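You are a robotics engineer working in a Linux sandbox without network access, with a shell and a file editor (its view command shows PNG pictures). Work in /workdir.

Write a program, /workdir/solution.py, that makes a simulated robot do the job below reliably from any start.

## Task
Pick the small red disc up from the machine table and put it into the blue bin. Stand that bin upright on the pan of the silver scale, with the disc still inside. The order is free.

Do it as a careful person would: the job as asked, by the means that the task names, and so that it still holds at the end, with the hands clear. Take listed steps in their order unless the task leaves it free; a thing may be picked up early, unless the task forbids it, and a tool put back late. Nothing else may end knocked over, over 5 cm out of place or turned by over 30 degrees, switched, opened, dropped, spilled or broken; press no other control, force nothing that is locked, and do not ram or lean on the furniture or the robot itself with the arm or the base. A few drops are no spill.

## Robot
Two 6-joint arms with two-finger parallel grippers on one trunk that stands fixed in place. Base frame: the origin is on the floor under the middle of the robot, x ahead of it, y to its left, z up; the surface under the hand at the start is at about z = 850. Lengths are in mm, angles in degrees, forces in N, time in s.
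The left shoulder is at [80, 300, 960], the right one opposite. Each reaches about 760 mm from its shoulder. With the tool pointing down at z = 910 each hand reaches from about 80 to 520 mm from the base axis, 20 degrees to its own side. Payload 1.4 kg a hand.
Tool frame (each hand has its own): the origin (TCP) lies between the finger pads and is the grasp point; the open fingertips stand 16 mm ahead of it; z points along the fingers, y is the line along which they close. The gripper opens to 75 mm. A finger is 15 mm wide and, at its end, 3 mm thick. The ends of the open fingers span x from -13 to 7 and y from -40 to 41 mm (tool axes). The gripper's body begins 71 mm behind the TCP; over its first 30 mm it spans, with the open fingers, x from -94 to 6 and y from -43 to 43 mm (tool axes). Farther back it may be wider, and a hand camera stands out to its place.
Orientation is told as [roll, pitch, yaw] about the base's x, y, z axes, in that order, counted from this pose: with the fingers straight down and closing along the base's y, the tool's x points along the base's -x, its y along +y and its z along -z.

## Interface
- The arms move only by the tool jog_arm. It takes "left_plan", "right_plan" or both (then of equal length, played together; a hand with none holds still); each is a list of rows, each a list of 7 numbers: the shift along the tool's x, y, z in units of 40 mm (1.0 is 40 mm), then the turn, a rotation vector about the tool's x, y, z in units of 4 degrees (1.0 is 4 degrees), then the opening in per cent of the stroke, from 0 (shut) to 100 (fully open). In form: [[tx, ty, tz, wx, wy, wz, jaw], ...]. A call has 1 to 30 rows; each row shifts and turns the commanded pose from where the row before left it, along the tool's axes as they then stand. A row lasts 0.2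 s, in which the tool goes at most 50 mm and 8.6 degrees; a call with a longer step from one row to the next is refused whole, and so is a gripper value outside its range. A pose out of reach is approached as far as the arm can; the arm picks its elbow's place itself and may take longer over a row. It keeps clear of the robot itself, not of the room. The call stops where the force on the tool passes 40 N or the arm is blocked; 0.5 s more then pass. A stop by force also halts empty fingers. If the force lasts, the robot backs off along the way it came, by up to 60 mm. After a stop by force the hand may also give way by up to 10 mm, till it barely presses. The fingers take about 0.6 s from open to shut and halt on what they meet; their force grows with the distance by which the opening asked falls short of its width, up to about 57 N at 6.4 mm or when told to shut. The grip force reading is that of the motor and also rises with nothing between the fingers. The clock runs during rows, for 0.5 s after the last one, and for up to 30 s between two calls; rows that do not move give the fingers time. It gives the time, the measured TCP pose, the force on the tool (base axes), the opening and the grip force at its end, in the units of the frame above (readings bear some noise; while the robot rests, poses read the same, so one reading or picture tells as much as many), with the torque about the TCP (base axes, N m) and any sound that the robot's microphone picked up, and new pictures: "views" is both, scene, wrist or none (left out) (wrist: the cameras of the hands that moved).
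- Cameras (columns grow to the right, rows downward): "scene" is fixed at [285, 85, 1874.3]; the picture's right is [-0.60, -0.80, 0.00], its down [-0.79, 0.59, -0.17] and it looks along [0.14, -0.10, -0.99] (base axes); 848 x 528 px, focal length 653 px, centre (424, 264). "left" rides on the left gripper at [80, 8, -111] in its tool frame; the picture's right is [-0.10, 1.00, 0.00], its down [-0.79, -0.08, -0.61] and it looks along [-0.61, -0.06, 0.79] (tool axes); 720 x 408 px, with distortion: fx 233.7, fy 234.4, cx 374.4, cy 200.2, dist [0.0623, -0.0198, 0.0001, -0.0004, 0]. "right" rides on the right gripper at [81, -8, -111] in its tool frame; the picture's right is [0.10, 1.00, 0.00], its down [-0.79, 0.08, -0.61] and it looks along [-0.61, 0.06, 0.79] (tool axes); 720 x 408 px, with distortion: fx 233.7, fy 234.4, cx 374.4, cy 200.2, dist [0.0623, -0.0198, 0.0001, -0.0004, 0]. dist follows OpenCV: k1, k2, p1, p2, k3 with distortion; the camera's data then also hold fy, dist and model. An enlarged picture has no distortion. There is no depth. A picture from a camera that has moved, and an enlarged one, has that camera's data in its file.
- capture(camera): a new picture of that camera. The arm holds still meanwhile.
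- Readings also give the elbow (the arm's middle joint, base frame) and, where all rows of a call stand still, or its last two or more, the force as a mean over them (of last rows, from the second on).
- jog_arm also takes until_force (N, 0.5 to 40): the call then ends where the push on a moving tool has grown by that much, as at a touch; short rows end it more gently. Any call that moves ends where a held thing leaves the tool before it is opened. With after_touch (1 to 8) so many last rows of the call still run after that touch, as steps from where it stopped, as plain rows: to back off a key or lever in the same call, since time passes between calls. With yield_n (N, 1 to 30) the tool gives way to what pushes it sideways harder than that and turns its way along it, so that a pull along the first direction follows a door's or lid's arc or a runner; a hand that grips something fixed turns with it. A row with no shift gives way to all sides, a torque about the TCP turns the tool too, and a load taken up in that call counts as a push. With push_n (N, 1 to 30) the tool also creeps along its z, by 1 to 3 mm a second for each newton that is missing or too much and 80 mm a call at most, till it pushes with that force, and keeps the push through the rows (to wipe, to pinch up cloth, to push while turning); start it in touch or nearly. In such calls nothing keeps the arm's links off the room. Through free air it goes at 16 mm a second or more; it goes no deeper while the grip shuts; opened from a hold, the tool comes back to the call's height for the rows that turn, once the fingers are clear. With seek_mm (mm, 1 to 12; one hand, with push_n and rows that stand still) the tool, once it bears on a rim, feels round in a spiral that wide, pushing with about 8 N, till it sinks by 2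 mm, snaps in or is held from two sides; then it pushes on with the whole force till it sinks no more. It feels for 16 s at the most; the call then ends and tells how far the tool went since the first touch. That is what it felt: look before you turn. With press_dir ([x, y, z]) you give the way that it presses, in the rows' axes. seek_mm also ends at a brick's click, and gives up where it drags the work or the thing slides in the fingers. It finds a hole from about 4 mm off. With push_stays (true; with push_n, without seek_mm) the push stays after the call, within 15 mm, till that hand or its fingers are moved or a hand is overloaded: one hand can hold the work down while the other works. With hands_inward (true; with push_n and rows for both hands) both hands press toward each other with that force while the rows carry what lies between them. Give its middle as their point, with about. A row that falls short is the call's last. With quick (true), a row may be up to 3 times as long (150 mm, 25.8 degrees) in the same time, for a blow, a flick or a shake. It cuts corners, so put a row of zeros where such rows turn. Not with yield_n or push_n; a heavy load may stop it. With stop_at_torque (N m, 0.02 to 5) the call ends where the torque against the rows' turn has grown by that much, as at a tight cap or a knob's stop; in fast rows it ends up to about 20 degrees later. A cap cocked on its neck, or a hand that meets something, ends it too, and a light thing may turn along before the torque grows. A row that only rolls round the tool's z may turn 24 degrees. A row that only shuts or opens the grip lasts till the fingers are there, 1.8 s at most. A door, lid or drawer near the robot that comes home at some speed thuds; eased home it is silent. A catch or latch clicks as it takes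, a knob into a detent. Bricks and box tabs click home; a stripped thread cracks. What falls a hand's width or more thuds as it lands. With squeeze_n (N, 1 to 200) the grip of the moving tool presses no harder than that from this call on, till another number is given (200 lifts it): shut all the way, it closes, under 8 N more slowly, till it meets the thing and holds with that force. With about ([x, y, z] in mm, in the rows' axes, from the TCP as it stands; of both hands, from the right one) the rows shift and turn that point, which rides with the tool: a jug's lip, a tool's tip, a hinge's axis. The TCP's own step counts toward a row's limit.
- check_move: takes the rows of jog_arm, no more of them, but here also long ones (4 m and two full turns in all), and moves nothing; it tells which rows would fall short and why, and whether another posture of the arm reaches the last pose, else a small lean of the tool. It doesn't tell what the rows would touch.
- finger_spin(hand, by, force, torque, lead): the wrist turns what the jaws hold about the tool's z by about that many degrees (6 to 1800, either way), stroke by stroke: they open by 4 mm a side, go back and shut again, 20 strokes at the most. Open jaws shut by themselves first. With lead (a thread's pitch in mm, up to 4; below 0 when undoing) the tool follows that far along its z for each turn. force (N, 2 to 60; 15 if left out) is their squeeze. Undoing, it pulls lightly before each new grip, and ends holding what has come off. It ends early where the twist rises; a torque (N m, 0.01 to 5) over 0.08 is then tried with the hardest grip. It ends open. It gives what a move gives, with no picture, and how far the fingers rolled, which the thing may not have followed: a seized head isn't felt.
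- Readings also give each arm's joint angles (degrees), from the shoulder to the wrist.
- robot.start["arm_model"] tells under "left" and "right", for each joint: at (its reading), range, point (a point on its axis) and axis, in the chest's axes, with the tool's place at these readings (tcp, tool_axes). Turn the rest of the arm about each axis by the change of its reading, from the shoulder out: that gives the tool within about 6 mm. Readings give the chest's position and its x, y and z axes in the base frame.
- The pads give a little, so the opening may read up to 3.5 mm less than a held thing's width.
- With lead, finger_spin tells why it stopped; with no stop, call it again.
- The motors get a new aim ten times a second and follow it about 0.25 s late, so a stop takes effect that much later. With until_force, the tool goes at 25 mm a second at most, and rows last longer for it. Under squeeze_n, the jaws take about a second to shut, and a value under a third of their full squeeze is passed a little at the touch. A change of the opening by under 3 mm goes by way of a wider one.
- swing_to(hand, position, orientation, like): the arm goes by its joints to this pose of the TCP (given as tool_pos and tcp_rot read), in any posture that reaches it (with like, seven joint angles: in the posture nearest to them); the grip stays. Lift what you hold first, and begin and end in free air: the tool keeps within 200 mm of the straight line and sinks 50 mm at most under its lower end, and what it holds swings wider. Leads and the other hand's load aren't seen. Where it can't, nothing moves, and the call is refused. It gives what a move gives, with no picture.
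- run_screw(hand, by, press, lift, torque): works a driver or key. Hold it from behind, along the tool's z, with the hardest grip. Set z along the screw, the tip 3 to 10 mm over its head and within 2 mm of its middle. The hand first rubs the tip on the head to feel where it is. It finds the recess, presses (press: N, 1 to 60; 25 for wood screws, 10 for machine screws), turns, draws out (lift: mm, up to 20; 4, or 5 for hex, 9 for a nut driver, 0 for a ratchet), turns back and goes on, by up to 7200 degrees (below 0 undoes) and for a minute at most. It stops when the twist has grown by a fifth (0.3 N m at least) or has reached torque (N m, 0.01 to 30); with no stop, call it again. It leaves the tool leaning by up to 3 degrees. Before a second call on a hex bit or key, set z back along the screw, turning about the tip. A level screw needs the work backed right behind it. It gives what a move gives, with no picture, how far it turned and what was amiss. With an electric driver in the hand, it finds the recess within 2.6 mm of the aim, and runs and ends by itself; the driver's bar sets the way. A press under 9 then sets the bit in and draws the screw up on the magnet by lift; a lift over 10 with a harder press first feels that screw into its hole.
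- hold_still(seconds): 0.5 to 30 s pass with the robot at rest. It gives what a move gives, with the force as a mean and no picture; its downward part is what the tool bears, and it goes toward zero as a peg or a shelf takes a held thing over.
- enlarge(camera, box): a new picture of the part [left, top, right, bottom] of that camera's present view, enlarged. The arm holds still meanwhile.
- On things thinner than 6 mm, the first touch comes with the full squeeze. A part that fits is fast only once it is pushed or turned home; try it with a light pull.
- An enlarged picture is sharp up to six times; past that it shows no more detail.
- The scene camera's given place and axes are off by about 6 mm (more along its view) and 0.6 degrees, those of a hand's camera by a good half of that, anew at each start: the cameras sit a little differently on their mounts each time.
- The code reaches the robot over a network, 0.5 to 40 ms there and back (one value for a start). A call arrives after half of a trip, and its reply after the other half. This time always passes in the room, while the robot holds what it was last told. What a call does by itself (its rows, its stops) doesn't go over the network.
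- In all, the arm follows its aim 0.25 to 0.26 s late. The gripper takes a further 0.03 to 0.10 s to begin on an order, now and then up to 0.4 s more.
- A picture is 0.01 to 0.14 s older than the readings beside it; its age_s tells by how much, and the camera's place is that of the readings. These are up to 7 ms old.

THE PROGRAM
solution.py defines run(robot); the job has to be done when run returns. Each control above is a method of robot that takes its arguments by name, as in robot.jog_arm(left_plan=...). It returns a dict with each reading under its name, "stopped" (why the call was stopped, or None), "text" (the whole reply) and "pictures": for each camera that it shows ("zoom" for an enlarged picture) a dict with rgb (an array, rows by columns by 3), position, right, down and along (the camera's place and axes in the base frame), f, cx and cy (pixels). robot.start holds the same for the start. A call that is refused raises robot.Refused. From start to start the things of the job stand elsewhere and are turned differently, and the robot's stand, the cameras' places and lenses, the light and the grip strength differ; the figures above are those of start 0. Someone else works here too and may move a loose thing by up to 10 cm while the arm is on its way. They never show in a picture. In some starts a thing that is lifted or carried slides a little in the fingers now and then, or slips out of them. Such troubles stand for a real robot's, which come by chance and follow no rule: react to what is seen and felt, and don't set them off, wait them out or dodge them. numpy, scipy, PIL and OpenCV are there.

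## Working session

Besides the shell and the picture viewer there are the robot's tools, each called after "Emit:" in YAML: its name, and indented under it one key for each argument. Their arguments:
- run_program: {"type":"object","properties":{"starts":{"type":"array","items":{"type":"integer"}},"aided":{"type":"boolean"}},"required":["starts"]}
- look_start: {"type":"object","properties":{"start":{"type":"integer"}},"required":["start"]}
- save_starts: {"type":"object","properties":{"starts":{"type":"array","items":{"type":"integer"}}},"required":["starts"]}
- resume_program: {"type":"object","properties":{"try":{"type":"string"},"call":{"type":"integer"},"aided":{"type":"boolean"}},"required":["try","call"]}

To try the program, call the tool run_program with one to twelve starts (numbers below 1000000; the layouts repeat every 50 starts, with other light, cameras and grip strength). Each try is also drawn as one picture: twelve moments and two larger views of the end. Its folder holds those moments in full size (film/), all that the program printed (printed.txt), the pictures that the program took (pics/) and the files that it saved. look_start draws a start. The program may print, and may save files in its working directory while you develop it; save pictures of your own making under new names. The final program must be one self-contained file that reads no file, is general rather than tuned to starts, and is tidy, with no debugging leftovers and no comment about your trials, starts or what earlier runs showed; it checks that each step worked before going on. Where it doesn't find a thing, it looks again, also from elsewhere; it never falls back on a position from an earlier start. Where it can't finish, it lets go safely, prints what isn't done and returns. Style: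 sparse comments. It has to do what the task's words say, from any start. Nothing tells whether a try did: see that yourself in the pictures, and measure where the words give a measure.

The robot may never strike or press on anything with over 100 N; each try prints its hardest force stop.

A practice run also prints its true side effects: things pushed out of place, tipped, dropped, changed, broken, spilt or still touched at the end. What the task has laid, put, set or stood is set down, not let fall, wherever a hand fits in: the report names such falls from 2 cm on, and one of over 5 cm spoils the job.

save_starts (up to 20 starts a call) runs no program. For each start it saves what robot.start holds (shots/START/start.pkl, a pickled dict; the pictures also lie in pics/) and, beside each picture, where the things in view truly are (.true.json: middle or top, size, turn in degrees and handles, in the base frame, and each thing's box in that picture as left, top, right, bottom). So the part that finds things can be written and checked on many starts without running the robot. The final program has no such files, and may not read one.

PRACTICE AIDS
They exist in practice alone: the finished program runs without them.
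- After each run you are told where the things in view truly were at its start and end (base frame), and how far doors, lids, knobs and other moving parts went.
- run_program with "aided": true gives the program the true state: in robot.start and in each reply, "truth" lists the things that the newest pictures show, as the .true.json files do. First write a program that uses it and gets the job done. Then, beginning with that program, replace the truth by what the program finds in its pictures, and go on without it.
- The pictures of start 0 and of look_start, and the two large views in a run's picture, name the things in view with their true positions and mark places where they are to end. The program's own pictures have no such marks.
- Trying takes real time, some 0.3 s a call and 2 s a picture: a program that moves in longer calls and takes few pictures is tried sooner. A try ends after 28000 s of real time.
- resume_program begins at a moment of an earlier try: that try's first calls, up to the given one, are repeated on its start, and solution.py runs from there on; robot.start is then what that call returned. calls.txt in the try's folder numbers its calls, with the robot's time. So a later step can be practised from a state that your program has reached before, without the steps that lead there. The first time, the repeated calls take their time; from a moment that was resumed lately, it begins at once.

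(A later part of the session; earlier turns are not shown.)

View /workdir/pics/m1.png

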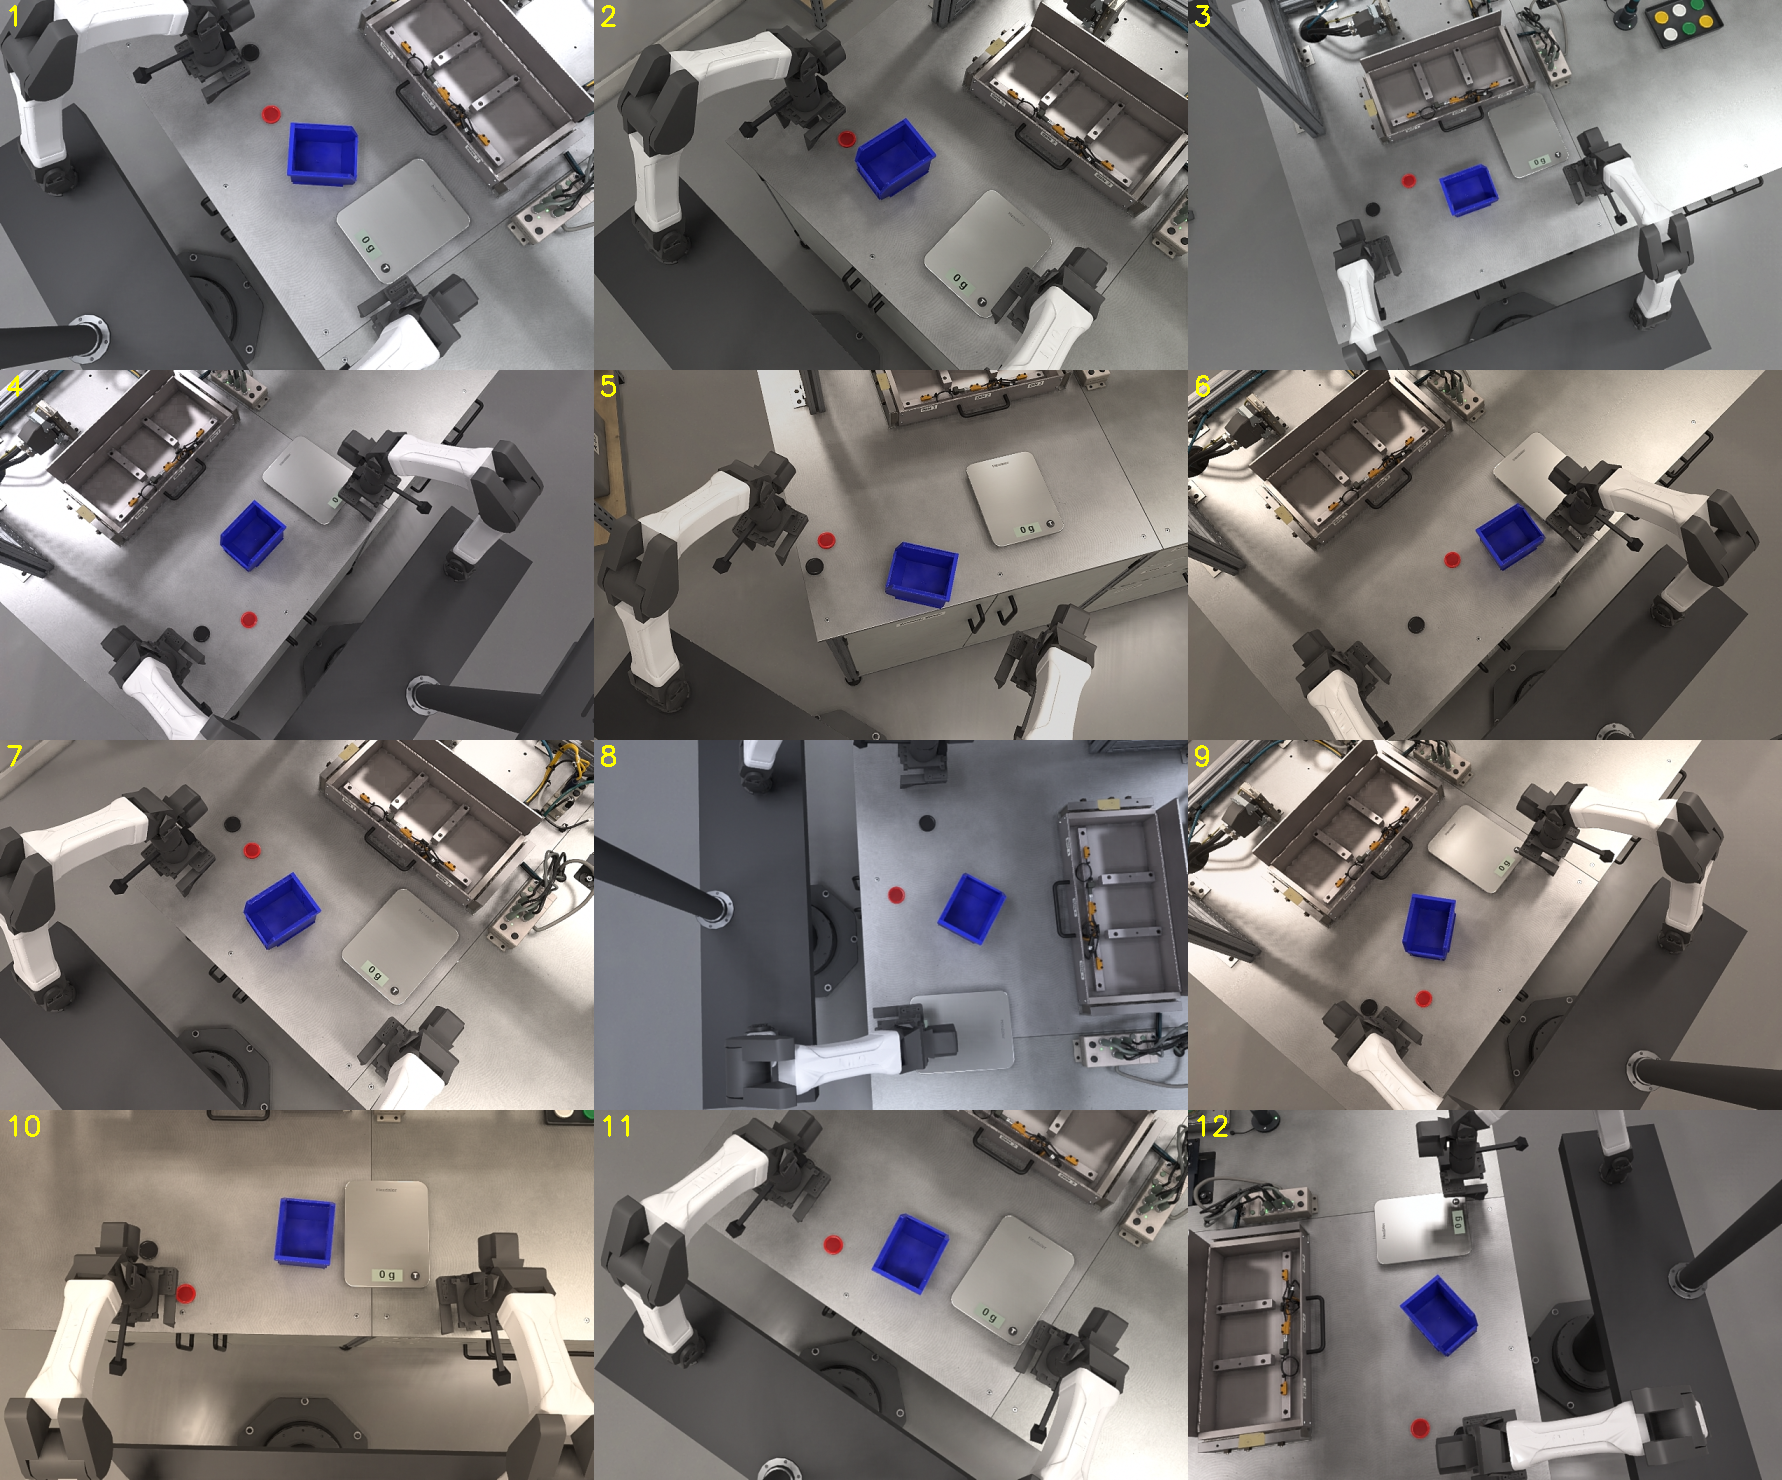

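View /workdir/pics/m2.png

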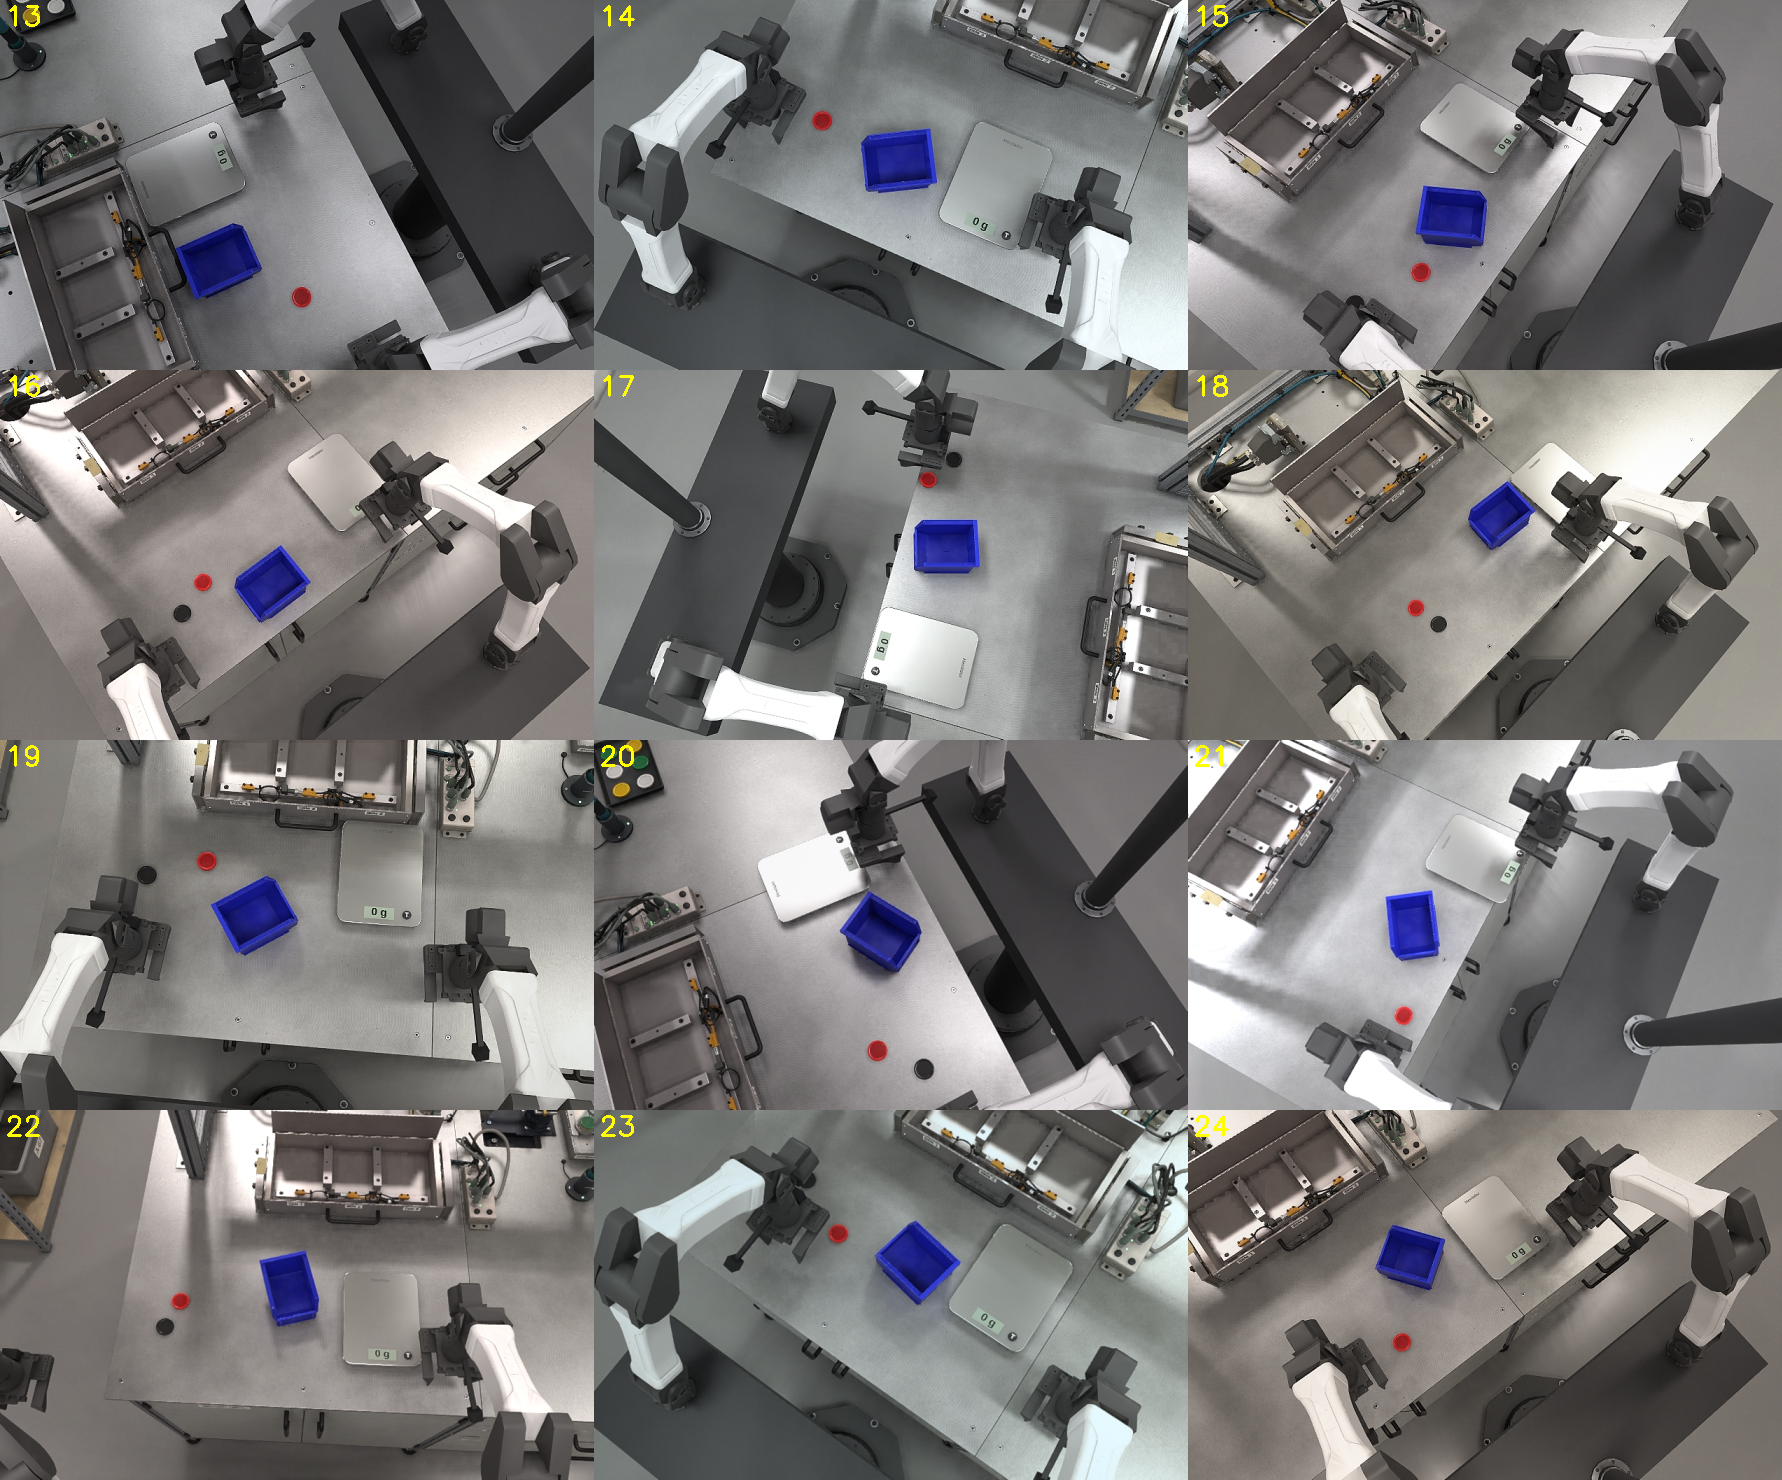

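View /workdir/pics/m3.png

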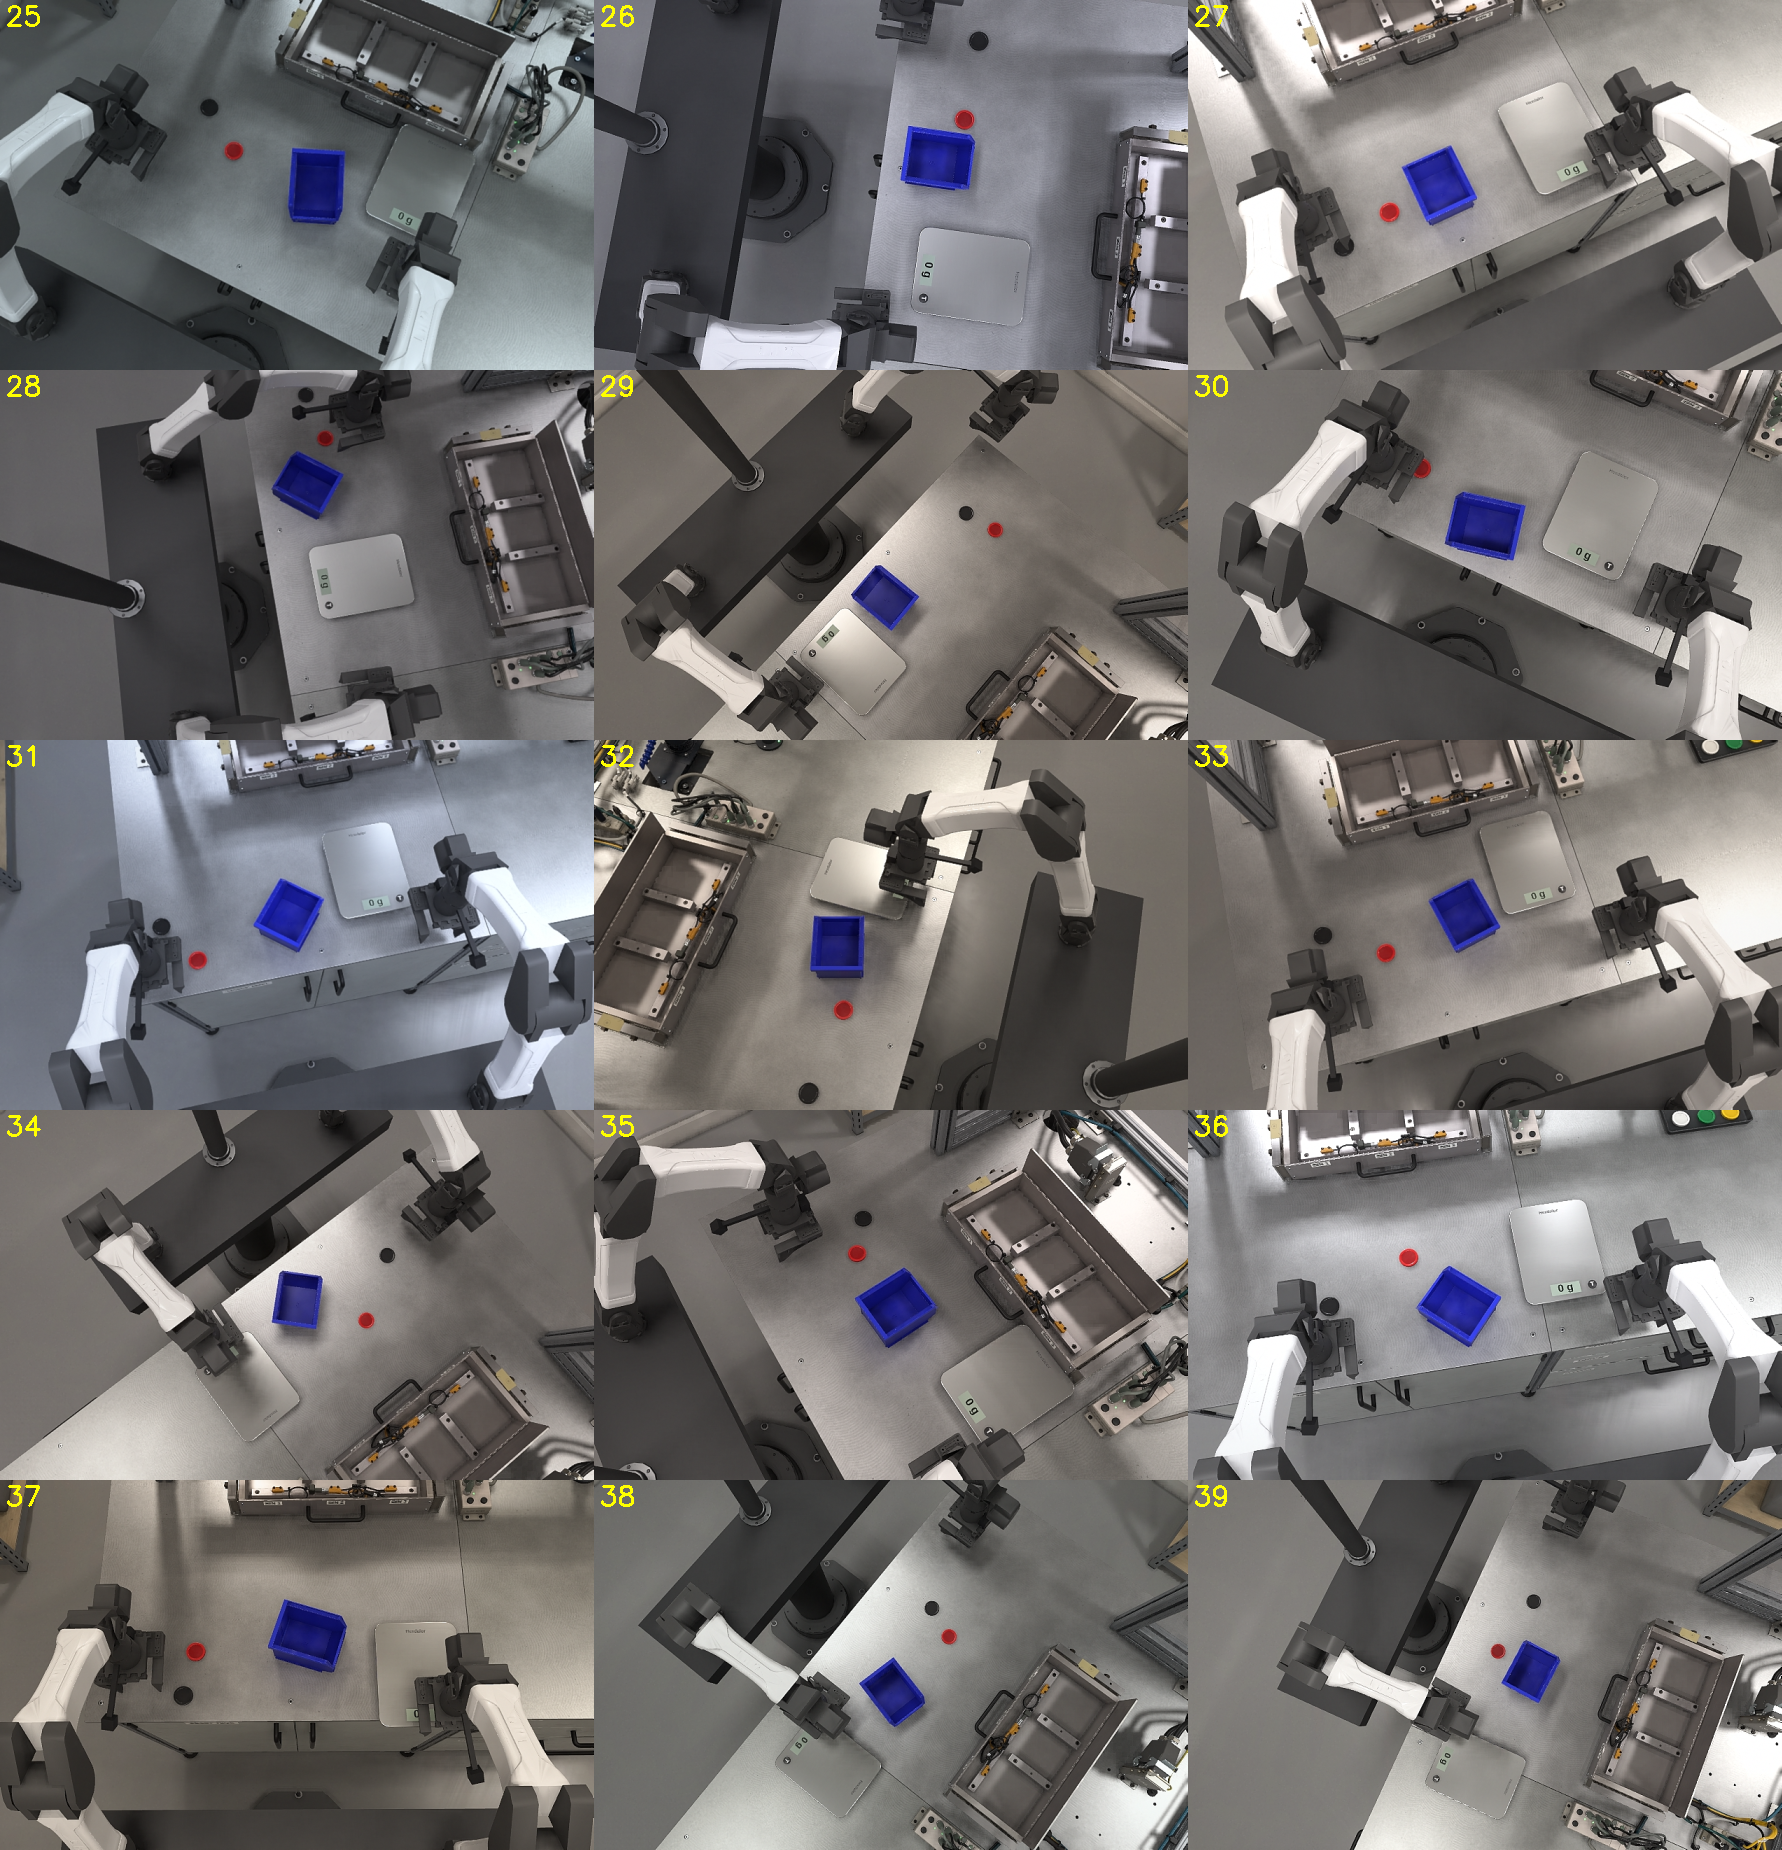

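```bash
cd /workdir; cat > dev/xlib.py <<'E'
import numpy as np, pickle, cv2, time
from scipy.spatial.transform import Rotation as Rot
R0=np.diag([-1.,1,-1])
def rpy(r): return Rot.from_euler('xyz',r,degrees=True).as_matrix()@R0
def to_rpy(R): return Rot.from_matrix(R@R0).as_euler('xyz',degrees=True)
class X:
    def __init__(s,robot):
        s.r=robot; s.last=robot.start; s.log=[('start',robot.start)]
        s.cmd={h:s.pose(h) for h in('left','right')}; s.jaw={'left':100,'right':100}
    def pose(s,h): return np.array(s.last[h+'_tool_pos'],float),rpy(s.last[h+'_tcp_rot'])
    def rec(s,tag,r):
        s.log.append((tag,r))
        if 'left_tool_pos' in r or 'right_tool_pos' in r: s.last={**s.last,**r}
        return r
    def rows(s,h,p,R,step=30,ang=6,n=None):
        p0,Ra=s.cmd[h]; p=np.array(p,float)
        w=Rot.from_matrix(Ra.T@R).as_rotvec()
        n=n or max(1,int(np.ceil(max(np.linalg.norm(p-p0)/step,np.degrees(np.linalg.norm(w))/ang))))
        out=[]
        for i in range(n):
            Ri=Ra@Rot.from_rotvec(w*i/n).as_matrix()
            out.append([*map(float,Ri.T@(p-p0)/n/40),*map(float,np.degrees(w)/n/4),s.jaw[h]])
        s.cmd[h]=(p,R)
        return out
    def go(s,h,p,r,tag='',step=30,still=0,**k):
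        R=rpy(r) if np.ndim(r)==1 else r
        rows=s.rows(h,p,R,step)+[[0]*6+[s.jaw[h]]]*still
        o=s.rec(tag,s.r.jog_arm(**{h+'_plan':rows},**k))
        s.show(h,tag); return o
    def show(s,h,tag):
        o=s.last
        print(tag,'t',o['time_s'],'cmd',np.round(s.cmd[h][0],1),np.round(to_rpy(s.cmd[h][1]),1),'got',o[h+'_tool_pos'],o[h+'_tcp_rot'],'F',o[h+'_force'],'M',o[h+'_moment'],'op',o[h+'_opening'],o[h+'_grasp_force'],o['stopped'])
    def save(s): pickle.dump(s.log,open('log.pkl','wb'))
E
cat > dev/e1.py <<'E'
def run(robot):
    x=X(robot)
    T={t['name']:t for t in robot.start['truth']} if isinstance(robot.start['truth'],list) else robot.start['truth']
    print(type(robot.start['truth']),str(robot.start['truth'])[:1500])
    print([a for a in dir(robot) if not a.startswith('_')])
    for b in ([320,150,470,290],[230,300,310,385]):
        o=x.rec('zoom',robot.enlarge(camera='scene',box=b)); print(o['text']); print({k:(v if k!='rgb' else v.shape) for k,v in o['pictures']['zoom'].items()})
    o=x.go('left',[400,300,1000],[0,0,0],'up',views='wrist'); print(o['text']); print(o.keys())
    x.go('left',[400,300,1000],[0,0,0],'same')
    x.go('left',[400,300,1000],[0,0,0],'same',still=5)
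    x.go('right',[308,-300,1000],[0,0,0],'up')
    x.go('right',[250,-450,1000],[0,0,-30],'park',views='both')
    o=x.rec('zoom',robot.enlarge(camera='scene',box=[410,70,600,260]))
    x.go('left',[480,230,980],[0,-10,0],'over disc',views='wrist')
    x.go('left',[490,230,920],[0,-15,0],'over disc',views='wrist')
    o=x.rec('zoom',robot.enlarge(camera='left',box=[260,100,500,340])); print({k:(v if k!='rgb' else v.shape) for k,v in o['pictures']['zoom'].items()})
    x.go('left',[450,200,1000],[0,-15,0],'up')
    x.go('left',[440,60,1000],[0,-20,-35],'bin',views='both')
    x.go('left',[400,100,940],[0,-30,-40],'bin',views='wrist')
    x.go('left',[400,200,1000],[0,-10,-10],'back')
    x.go('right',[420,-130,1000],[0,-20,35],'bin',views='both')
    x.go('right',[390,-130,950],[0,-30,40],'bin',views='wrist')
    o=robot.check_move(right_plan=[[0,0,12,0,0,0,100]]); print(o)
    x.go('right',[390,-200,1000],[0,-10,10],'back')
    x.save()
E
cat dev/xlib.py dev/e1.py > solution.py
```

```text
(no output)
```

Emit:
run_program:
  starts: [0]
  aided: true

```text
start 0: the program ran to its end; ended at 22 s after 19 calls; force stops 0; side effects: none; picture: runs/003_start0/film.png
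truly, at the start (base frame, mm): red disc middle [510.0, 232.0, 852.0], turned 101.0 degrees; blue bin middle [514.0, -27.0, 889.0], turned 23.0 degrees; parts scale pan top [508.0, -235.0, 868.0], turned -90.0 degrees; black disc middle [450.0, 245.0, 852.0], turned -90.0 degrees; parts scale tare button middle [404.0, -290.0, 869.0], slid to -0.0 (shut 0.0, open 2.0); parts scale middle [490.0, -235.0, 859.0], turned -90.0 degrees; top machine drawer middle [429.0, -645.0, 692.0], slid to 0.0 (shut 0.0, open 360.0); first cupboard door middle [309.0, 331.0, 470.0], turned to 0.0 degrees (shut 0.0, open 110.0)
truly, at the end (base frame, mm): red disc middle [510.0, 232.0, 852.0], turned 101.0 degrees; blue bin middle [514.0, -27.0, 889.0], turned 23.0 degrees; parts scale pan top [508.0, -235.0, 868.0], turned -90.0 degrees; parts scale tare button middle [404.0, -290.0, 869.0], slid to -0.0 (shut 0.0, open 2.0); black disc middle [450.0, 245.0, 852.0], turned -90.0 degrees; parts scale middle [490.0, -235.0, 859.0], turned -90.0 degrees
truly, parts that move: parts scale tare button slides from 0 (shut) to 2 (open) mm: -0 at the start, -0 to -0 on the way, -0 at the end; top machine drawer slides from 0 (shut) to 360 (open) mm: 0 at the start, 0 to 0 on the way, 0 at the end; first cupboard door turns from 0 (shut) to 110 (open) degrees: 0 at the start, 0 to 0 on the way, 0 at the end; bin drawer slides from 0 (shut) to 170 (open) mm: 0 at the start, 0 to 0 on the way, 0 at the end
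0.08, 'rgb': (411, 720, 3)}
up t 10.9 cmd [ 450.  200. 1000.] [  0. -15.   0.] got [450.4, 200.7, 991.7] [-0.1, -13.9, -0.1] F [-5.9, 2.1, -4.7] M [-0.04, -0.06, -0.07] op 74.9 0.0 None
bin t 12.7 cmd [ 440.   60. 1000.] [  0. -20. -35.] got [439.8, 62.1, 1002.6] [0.2, -20.3, -34.4] F [-6.8, 5.3, -3.4] M [-0.02, -0.09, 0.05] op 74.9 0.1 None
bin t 13.8 cmd [400. 100. 940.] [ -0. -30. -40.] got [401.1, 99.0, 937.2] [0.5, -29.2, -39.9] F [6.4, -3.1, 0.9] M [0.05, 0.02, 0.07] op 74.9 0.1 None
back t 15.6 cmd [ 400.  200. 1000.] [  0. -10. -10.] got [398.5, 198.0, 1000.3] [-0.3, -10.4, -10.5] F [-6.9, 1.3, -4.0] M [-0.04, -0.04, 0.0] op 74.9 0.1 None
bin t 18.8 cmd [ 420. -130. 1000.] [ -0. -20.  35.] got [416.5, -133.2, 1000.9] [-0.1, -20.0, 34.6] F [-7.8, -4.4, -4.7] M [0.03, -0.04, -0.03] op 74.8 0.1 None
bin t 19.8 cmd [ 390. -130.  950.] [  0. -30.  40.] got [392.4, -131.0, 949.3] [-0.3, -29.5, 39.4] F [6.8, 3.1, 1.9] M [-0.11, 0.08, -0.04] op 74.8 0.0 None
{'stopped': None, 'text': 'right hand would fall short: row 1 (row 1: the arm is stretched; short by 34.0 mm and 0.0 degrees; no clear posture reaches the last pose from here; it does with the tool turned by [19.0, -23.0, 0.0] degrees about the base axes)', 'right hand would fall short': 'row 1 (row 1: the arm is stretched; short by 34.0 mm and 0.0 degrees; no clear posture reaches the last pose from here; it does with the tool turned by [19.0, -23.0, 0.0] degrees about the base axes)', 'truth': [{'name': 'red disc', 'centre': [510.0, 232.0, 852.0], 'size': [40.0, 40.0, 5.0], 'yaw': 101.0, 'tilt': 0, 'foot_top_z': [850.0, 855.0]}, {'name': 'blue bin', 'centre': [514.0, -27.0, 889.0], 'size': [105.0, 133.0, 78.0], 'yaw': 23.0, 'tilt': 0, 'foot_top_z': [850.0, 928.0]}, {'name': 'parts scale pan', 'top': [508.0, -235.0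, 868.0], 'size': [146.0, 140.0], 'yaw': -90.0}, {'name': 'parts scale', 'centre': [490.0, -235.0, 859.0], 'size': [170.0, 220.0, 18.0], 'yaw': -90.0, 'tilt': 0, 'foot_top_z': [850.0, 868.0]}, {'name': 'black disc', 'centre': [450.0, 245.0, 852.0], 'size': [40.0, 40.0, 5.0], 'yaw': -90.0, 'tilt': 0, 'foot_top_z': [850.0, 855.0]}, {'name': 'parts scale tare button', 'centre': [404.0, -290.0, 869.0], 'handles': [[404.0, -290.0, 871.0]], 'moves': 'slides', 'axis': [0.0, 0.0, -1.0], 'now': -0.0, 'shut_open': [0.0, 2.0]}], 'pictures': {}}
back t 21.5 cmd [ 390. -200. 1000.] [ -0. -10.  10.] got [388.1, -197.7, 1001.4] [0.3, -10.2, 10.7] F [-8.7, -2.0, -4.6] M [0.06, -0.09, 0.07] op 74.8 0.0 None
```

```bash
cd /workdir/runs/003_start0; ls . pics; cut -c1-330 printed.txt | head -70; cat calls.txt | cut -c1-150
```

```text
.:
calls.txt
film
film.png
log.pkl
pics
printed.txt
solution.py

pics:
000_left.json
000_left.png
000_right.json
000_right.png
000_scene.json
000_scene.png
001_zoom.json
001_zoom.png
002_zoom.json
002_zoom.png
003_left.json
003_left.png
008_right.json
008_right.png
008_scene.json
008_scene.png
009_zoom.json
009_zoom.png
010_left.json
010_left.png
011_left.json
011_left.png
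012_zoom.json
012_zoom.png
014_left.json
014_left.png
014_scene.json
014_scene.png
015_left.json
015_left.png
017_right.json
017_right.png
017_scene.json
017_scene.png
018_right.json
018_right.png
<class 'list'> [{'name': 'red disc', 'centre': [510.0, 232.0, 852.0], 'size': [40.0, 40.0, 5.0], 'yaw': 101.0, 'tilt': 0, 'foot_top_z': [850.0, 855.0]}, {'name': 'blue bin', 'centre': [514.0, -27.0, 889.0], 'size': [105.0, 133.0, 78.0], 'yaw': 23.0, 'tilt': 0, 'foot_top_z': [850.0, 928.0]}, {'name': 'parts scale pan', 'top': [50
['Refused', 'start']
3.77 times; it has an f, cx and cy of its own
{'position': array([ 285. ,   85. , 1874.3]), 'right': array([-0.6037, -0.7972,  0.    ]), 'down': array([-0.7855,  0.5949, -0.1705]), 'along': array([ 0.1359, -0.103 , -0.9854]), 'f': 2464.1, 'cx': 533.4, 'cy': 429.9, 'age_s': 0.108, 'rgb': (528, 848, 3)}
6.21 times; it has an f, cx and cy of its own
{'position': array([ 285. ,   85. , 1874.3]), 'right': array([-0.6037, -0.7972,  0.    ]), 'down': array([-0.7855,  0.5949, -0.1705]), 'along': array([ 0.1359, -0.103 , -0.9854]), 'f': 4058.6, 'cx': 1380.6, 'cy': -223.6, 'age_s': 0.082, 'rgb': (528, 848, 3)}
up t 1.5 cmd [ 400.  300. 1000.] [0. 0. 0.] got [399.8, 300.6, 999.7] [-0.2, -0.7, 0.0] F [-6.1, 0.3, -3.5] M [-0.06, -0.14, -0.01] op 74.9 0.0 None
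time_s: 1.5
left_tool_pos: [399.8, 300.6, 999.7]
left_tcp_rot: [-0.2, -0.7, 0.0]
left_force: [-6.1, 0.3, -3.5]
left_moment: [-0.06, -0.14, -0.01]
left_opening: 74.9
left_grasp_force: 0.0
left_joint angles: [-0.2, 25.1, 0.0, 69.1, 85.0, 89.8, -0.2]
left_elbow: [191.7, 300.3, 1197.2]
right_tool_pos: [308.4, -303.0, 884.7]
right_tcp_rot: [-0.4, -0.8, -0.1]
right_force: [-0.7, -0.4, -0.1]
right_moment: [-0.03, 0.04, 0.02]
right_opening: 74.8
right_grasp_force: 0.1
right_joint angles: [-0.4, 7.8, 0.0, 118.2, 53.2, 90.4, -0.2]
right_elbow: [114.9, -300.4, 1222.2]
left joints allow a turn about the tool's z of: [120.0, -120.0]
chest position: [-0.0, -0.0, 960.1]
chest axes: [[1.0, 0.0, 0.0], [0.0, 1.0, 0.0], [0.0, 0.0, 1.0]]
dict_keys(['stopped', 'text', 'time_s', 'left_tool_pos', 'left_tcp_rot', 'left_force', 'left_moment', 'left_opening', 'left_grasp_force', 'left_joint angles', 'left_elbow', 'right_tool_pos', 'right_tcp_rot', 'right_force', 'right_moment', 'right_opening', 'right_grasp_force', 'right_joint angles', 'right_elbow', "left joints all
same t 2.2 cmd [ 400.  300. 1000.] [0. 0. 0.] got [399.9, 300.4, 999.8] [-0.3, -0.7, 0.0] F [-3.9, 0.4, -1.6] M [0.0, -0.09, -0.03] op 74.9 0.1 None
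same t 4.0 cmd [ 400.  300. 1000.] [0. 0. 0.] got [400.0, 300.4, 999.8] [-0.3, -0.8, 0.0] F [-3.6, 0.6, -1.7] M [-0.04, -0.06, -0.04] op 74.9 0.1 None
up t 5.3 cmd [ 308. -300. 1000.] [0. 0. 0.] got [306.6, -302.3, 995.8] [-0.2, 0.7, -0.1] F [-3.3, -0.4, -3.8] M [-0.02, -0.11, 0.03] op 74.8 0.0 None
park t 7.0 cmd [ 250. -450. 1000.] [  0.   0. -30.] got [249.0, -449.8, 1000.8] [-0.3, -0.4, -29.8] F [-2.2, 2.2, -2.2] M [-0.04, 0.02, -0.06] op 74.8 0.0 None
over disc t 8.4 cmd [480. 230. 980.] [  0. -10.   0.] got [479.7, 230.2, 981.4] [-0.5, -10.2, 0.1] F [-10.1, 2.6, -4.5] M [-0.03, -0.09, -0.06] op 74.9 0.1 None
over disc t 9.6 cmd [490. 230. 920.] [  0. -15.   0.] got [491.0, 229.7, 915.2] [-0.3, -14.2, 0.1] F [9.1, -0.7, 2.1] M [-0.04, 0.07, 0.0] op 74.9 0.1 None
{'position': array([ 387.2,  238.3, 1002.5]), 'right': array([0.0959, 0.9952, 0.0186]), 'down': array([ 0.6124, -0.0737,  0.7871]), 'along': array([ 0.7847, -0.064 , -0.6166]), 'f': 408.1, 'cx': 350.3, 'cy': 172.5, 'age_s': 0.08, 'rgb': (411, 720, 3)}
up t 10.9 cmd [ 450.  200. 1000.] [  0. -15.   0.] got [450.4, 200.7, 991.7] [-0.1, -13.9, -0.1] F [-5.9, 2.1, -4.7] M [-0.04, -0.06, -0.07] op 74.9 0.0 None
bin t 12.7 cmd [ 440.   60. 1000.] [  0. -20. -35.] got [439.8, 62.1, 1002.6] [0.2, -20.3, -34.4] F [-6.8, 5.3, -3.4] M [-0.02, -0.09, 0.05] op 74.9 0.1 None
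bin t 13.8 cmd [400. 100. 940.] [ -0. -30. -40.] got [401.1, 99.0, 937.2] [0.5, -29.2, -39.9] F [6.4, -3.1, 0.9] M [0.05, 0.02, 0.07] op 74.9 0.1 None
back t 15.6 cmd [ 400.  200. 1000.] [  0. -10. -10.] got [398.5, 198.0, 1000.3] [-0.3, -10.4, -10.5] F [-6.9, 1.3, -4.0] M [-0.04, -0.04, 0.0] op 74.9 0.1 None
bin t 18.8 cmd [ 420. -130. 1000.] [ -0. -20.  35.] got [416.5, -133.2, 1000.9] [-0.1, -20.0, 34.6] F [-7.8, -4.4, -4.7] M [0.03, -0.04, -0.03] op 74.8 0.1 None
bin t 19.8 cmd [ 390. -130.  950.] [  0. -30.  40.] got [392.4, -131.0, 949.3] [-0.3, -29.5, 39.4] F [6.8, 3.1, 1.9] M [-0.11, 0.08, -0.04] op 74.8 0.0 None
{'stopped': None, 'text': 'right hand would fall short: row 1 (row 1: the arm is stretched; short by 34.0 mm and 0.0 degrees; no clear posture reaches the last pose from here; it does with the tool turned by [19.0, -23.0, 0.0] degrees about the base axes)', 'right hand would fall short': 'row 1 (row 1: the arm is stretched; shor
back t 21.5 cmd [ 390. -200. 1000.] [ -0. -10.  10.] got [388.1, -197.7, 1001.4] [0.3, -10.2, 10.7] F [-8.7, -2.0, -4.6] M [0.06, -0.09, 0.07] op 74.8 0.0 None
1 0.1 s enlarge
2 0.1 s enlarge
3 1.5 s jog_arm
4 2.2 s jog_arm
5 4.0 s jog_arm
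6 5.3 s jog_arm
7 7.0 s jog_arm
8 7.1 s enlarge
9 8.4 s jog_arm
10 9.6 s jog_arm
11 9.6 s enlarge
12 10.9 s jog_arm
13 12.7 s jog_arm
14 13.8 s jog_arm
15 15.6 s jog_arm
16 18.8 s jog_arm
17 19.8 s jog_arm
18 19.8 s check_move
19 21.5 s jog_arm
```

```bash
cd /workdir; cat > dev/mp.py <<'E'
import sys,cv2,numpy as np,glob
# usage: mp.py out cols width files...
out,cols,w=sys.argv[1],int(sys.argv[2]),int(sys.argv[3])
ims=[]
for f in sys.argv[4:]:
    im=cv2.imread(f); im=cv2.resize(im,(w,int(im.shape[0]*w/im.shape[1])),interpolation=cv2.INTER_AREA)
    cv2.putText(im,f.split('/')[-1][:-4],(4,16),0,0.5,(0,255,255),1); ims.append(im)
h=max(i.shape[0] for i in ims)
ims=[np.vstack([i,np.zeros((h-i.shape[0],w,3),np.uint8)]) for i in ims]
while len(ims)%cols: ims.append(ims[0]*0)
cv2.imwrite(out,np.vstack([np.hstack(ims[i:i+cols]) for i in range(0,len(ims),cols)]))
E
P=runs/003_start0/pics; python3 dev/mp.py pics/a.png 2 760 $P/001_zoom.png $P/009_zoom.png $P/002_zoom.png $P/012_zoom.png $P/010_left.png $P/011_left.png $P/014_left.png $P/015_left.png $P/017_right.png $P/018_right.png
```

```text
(no output)
```

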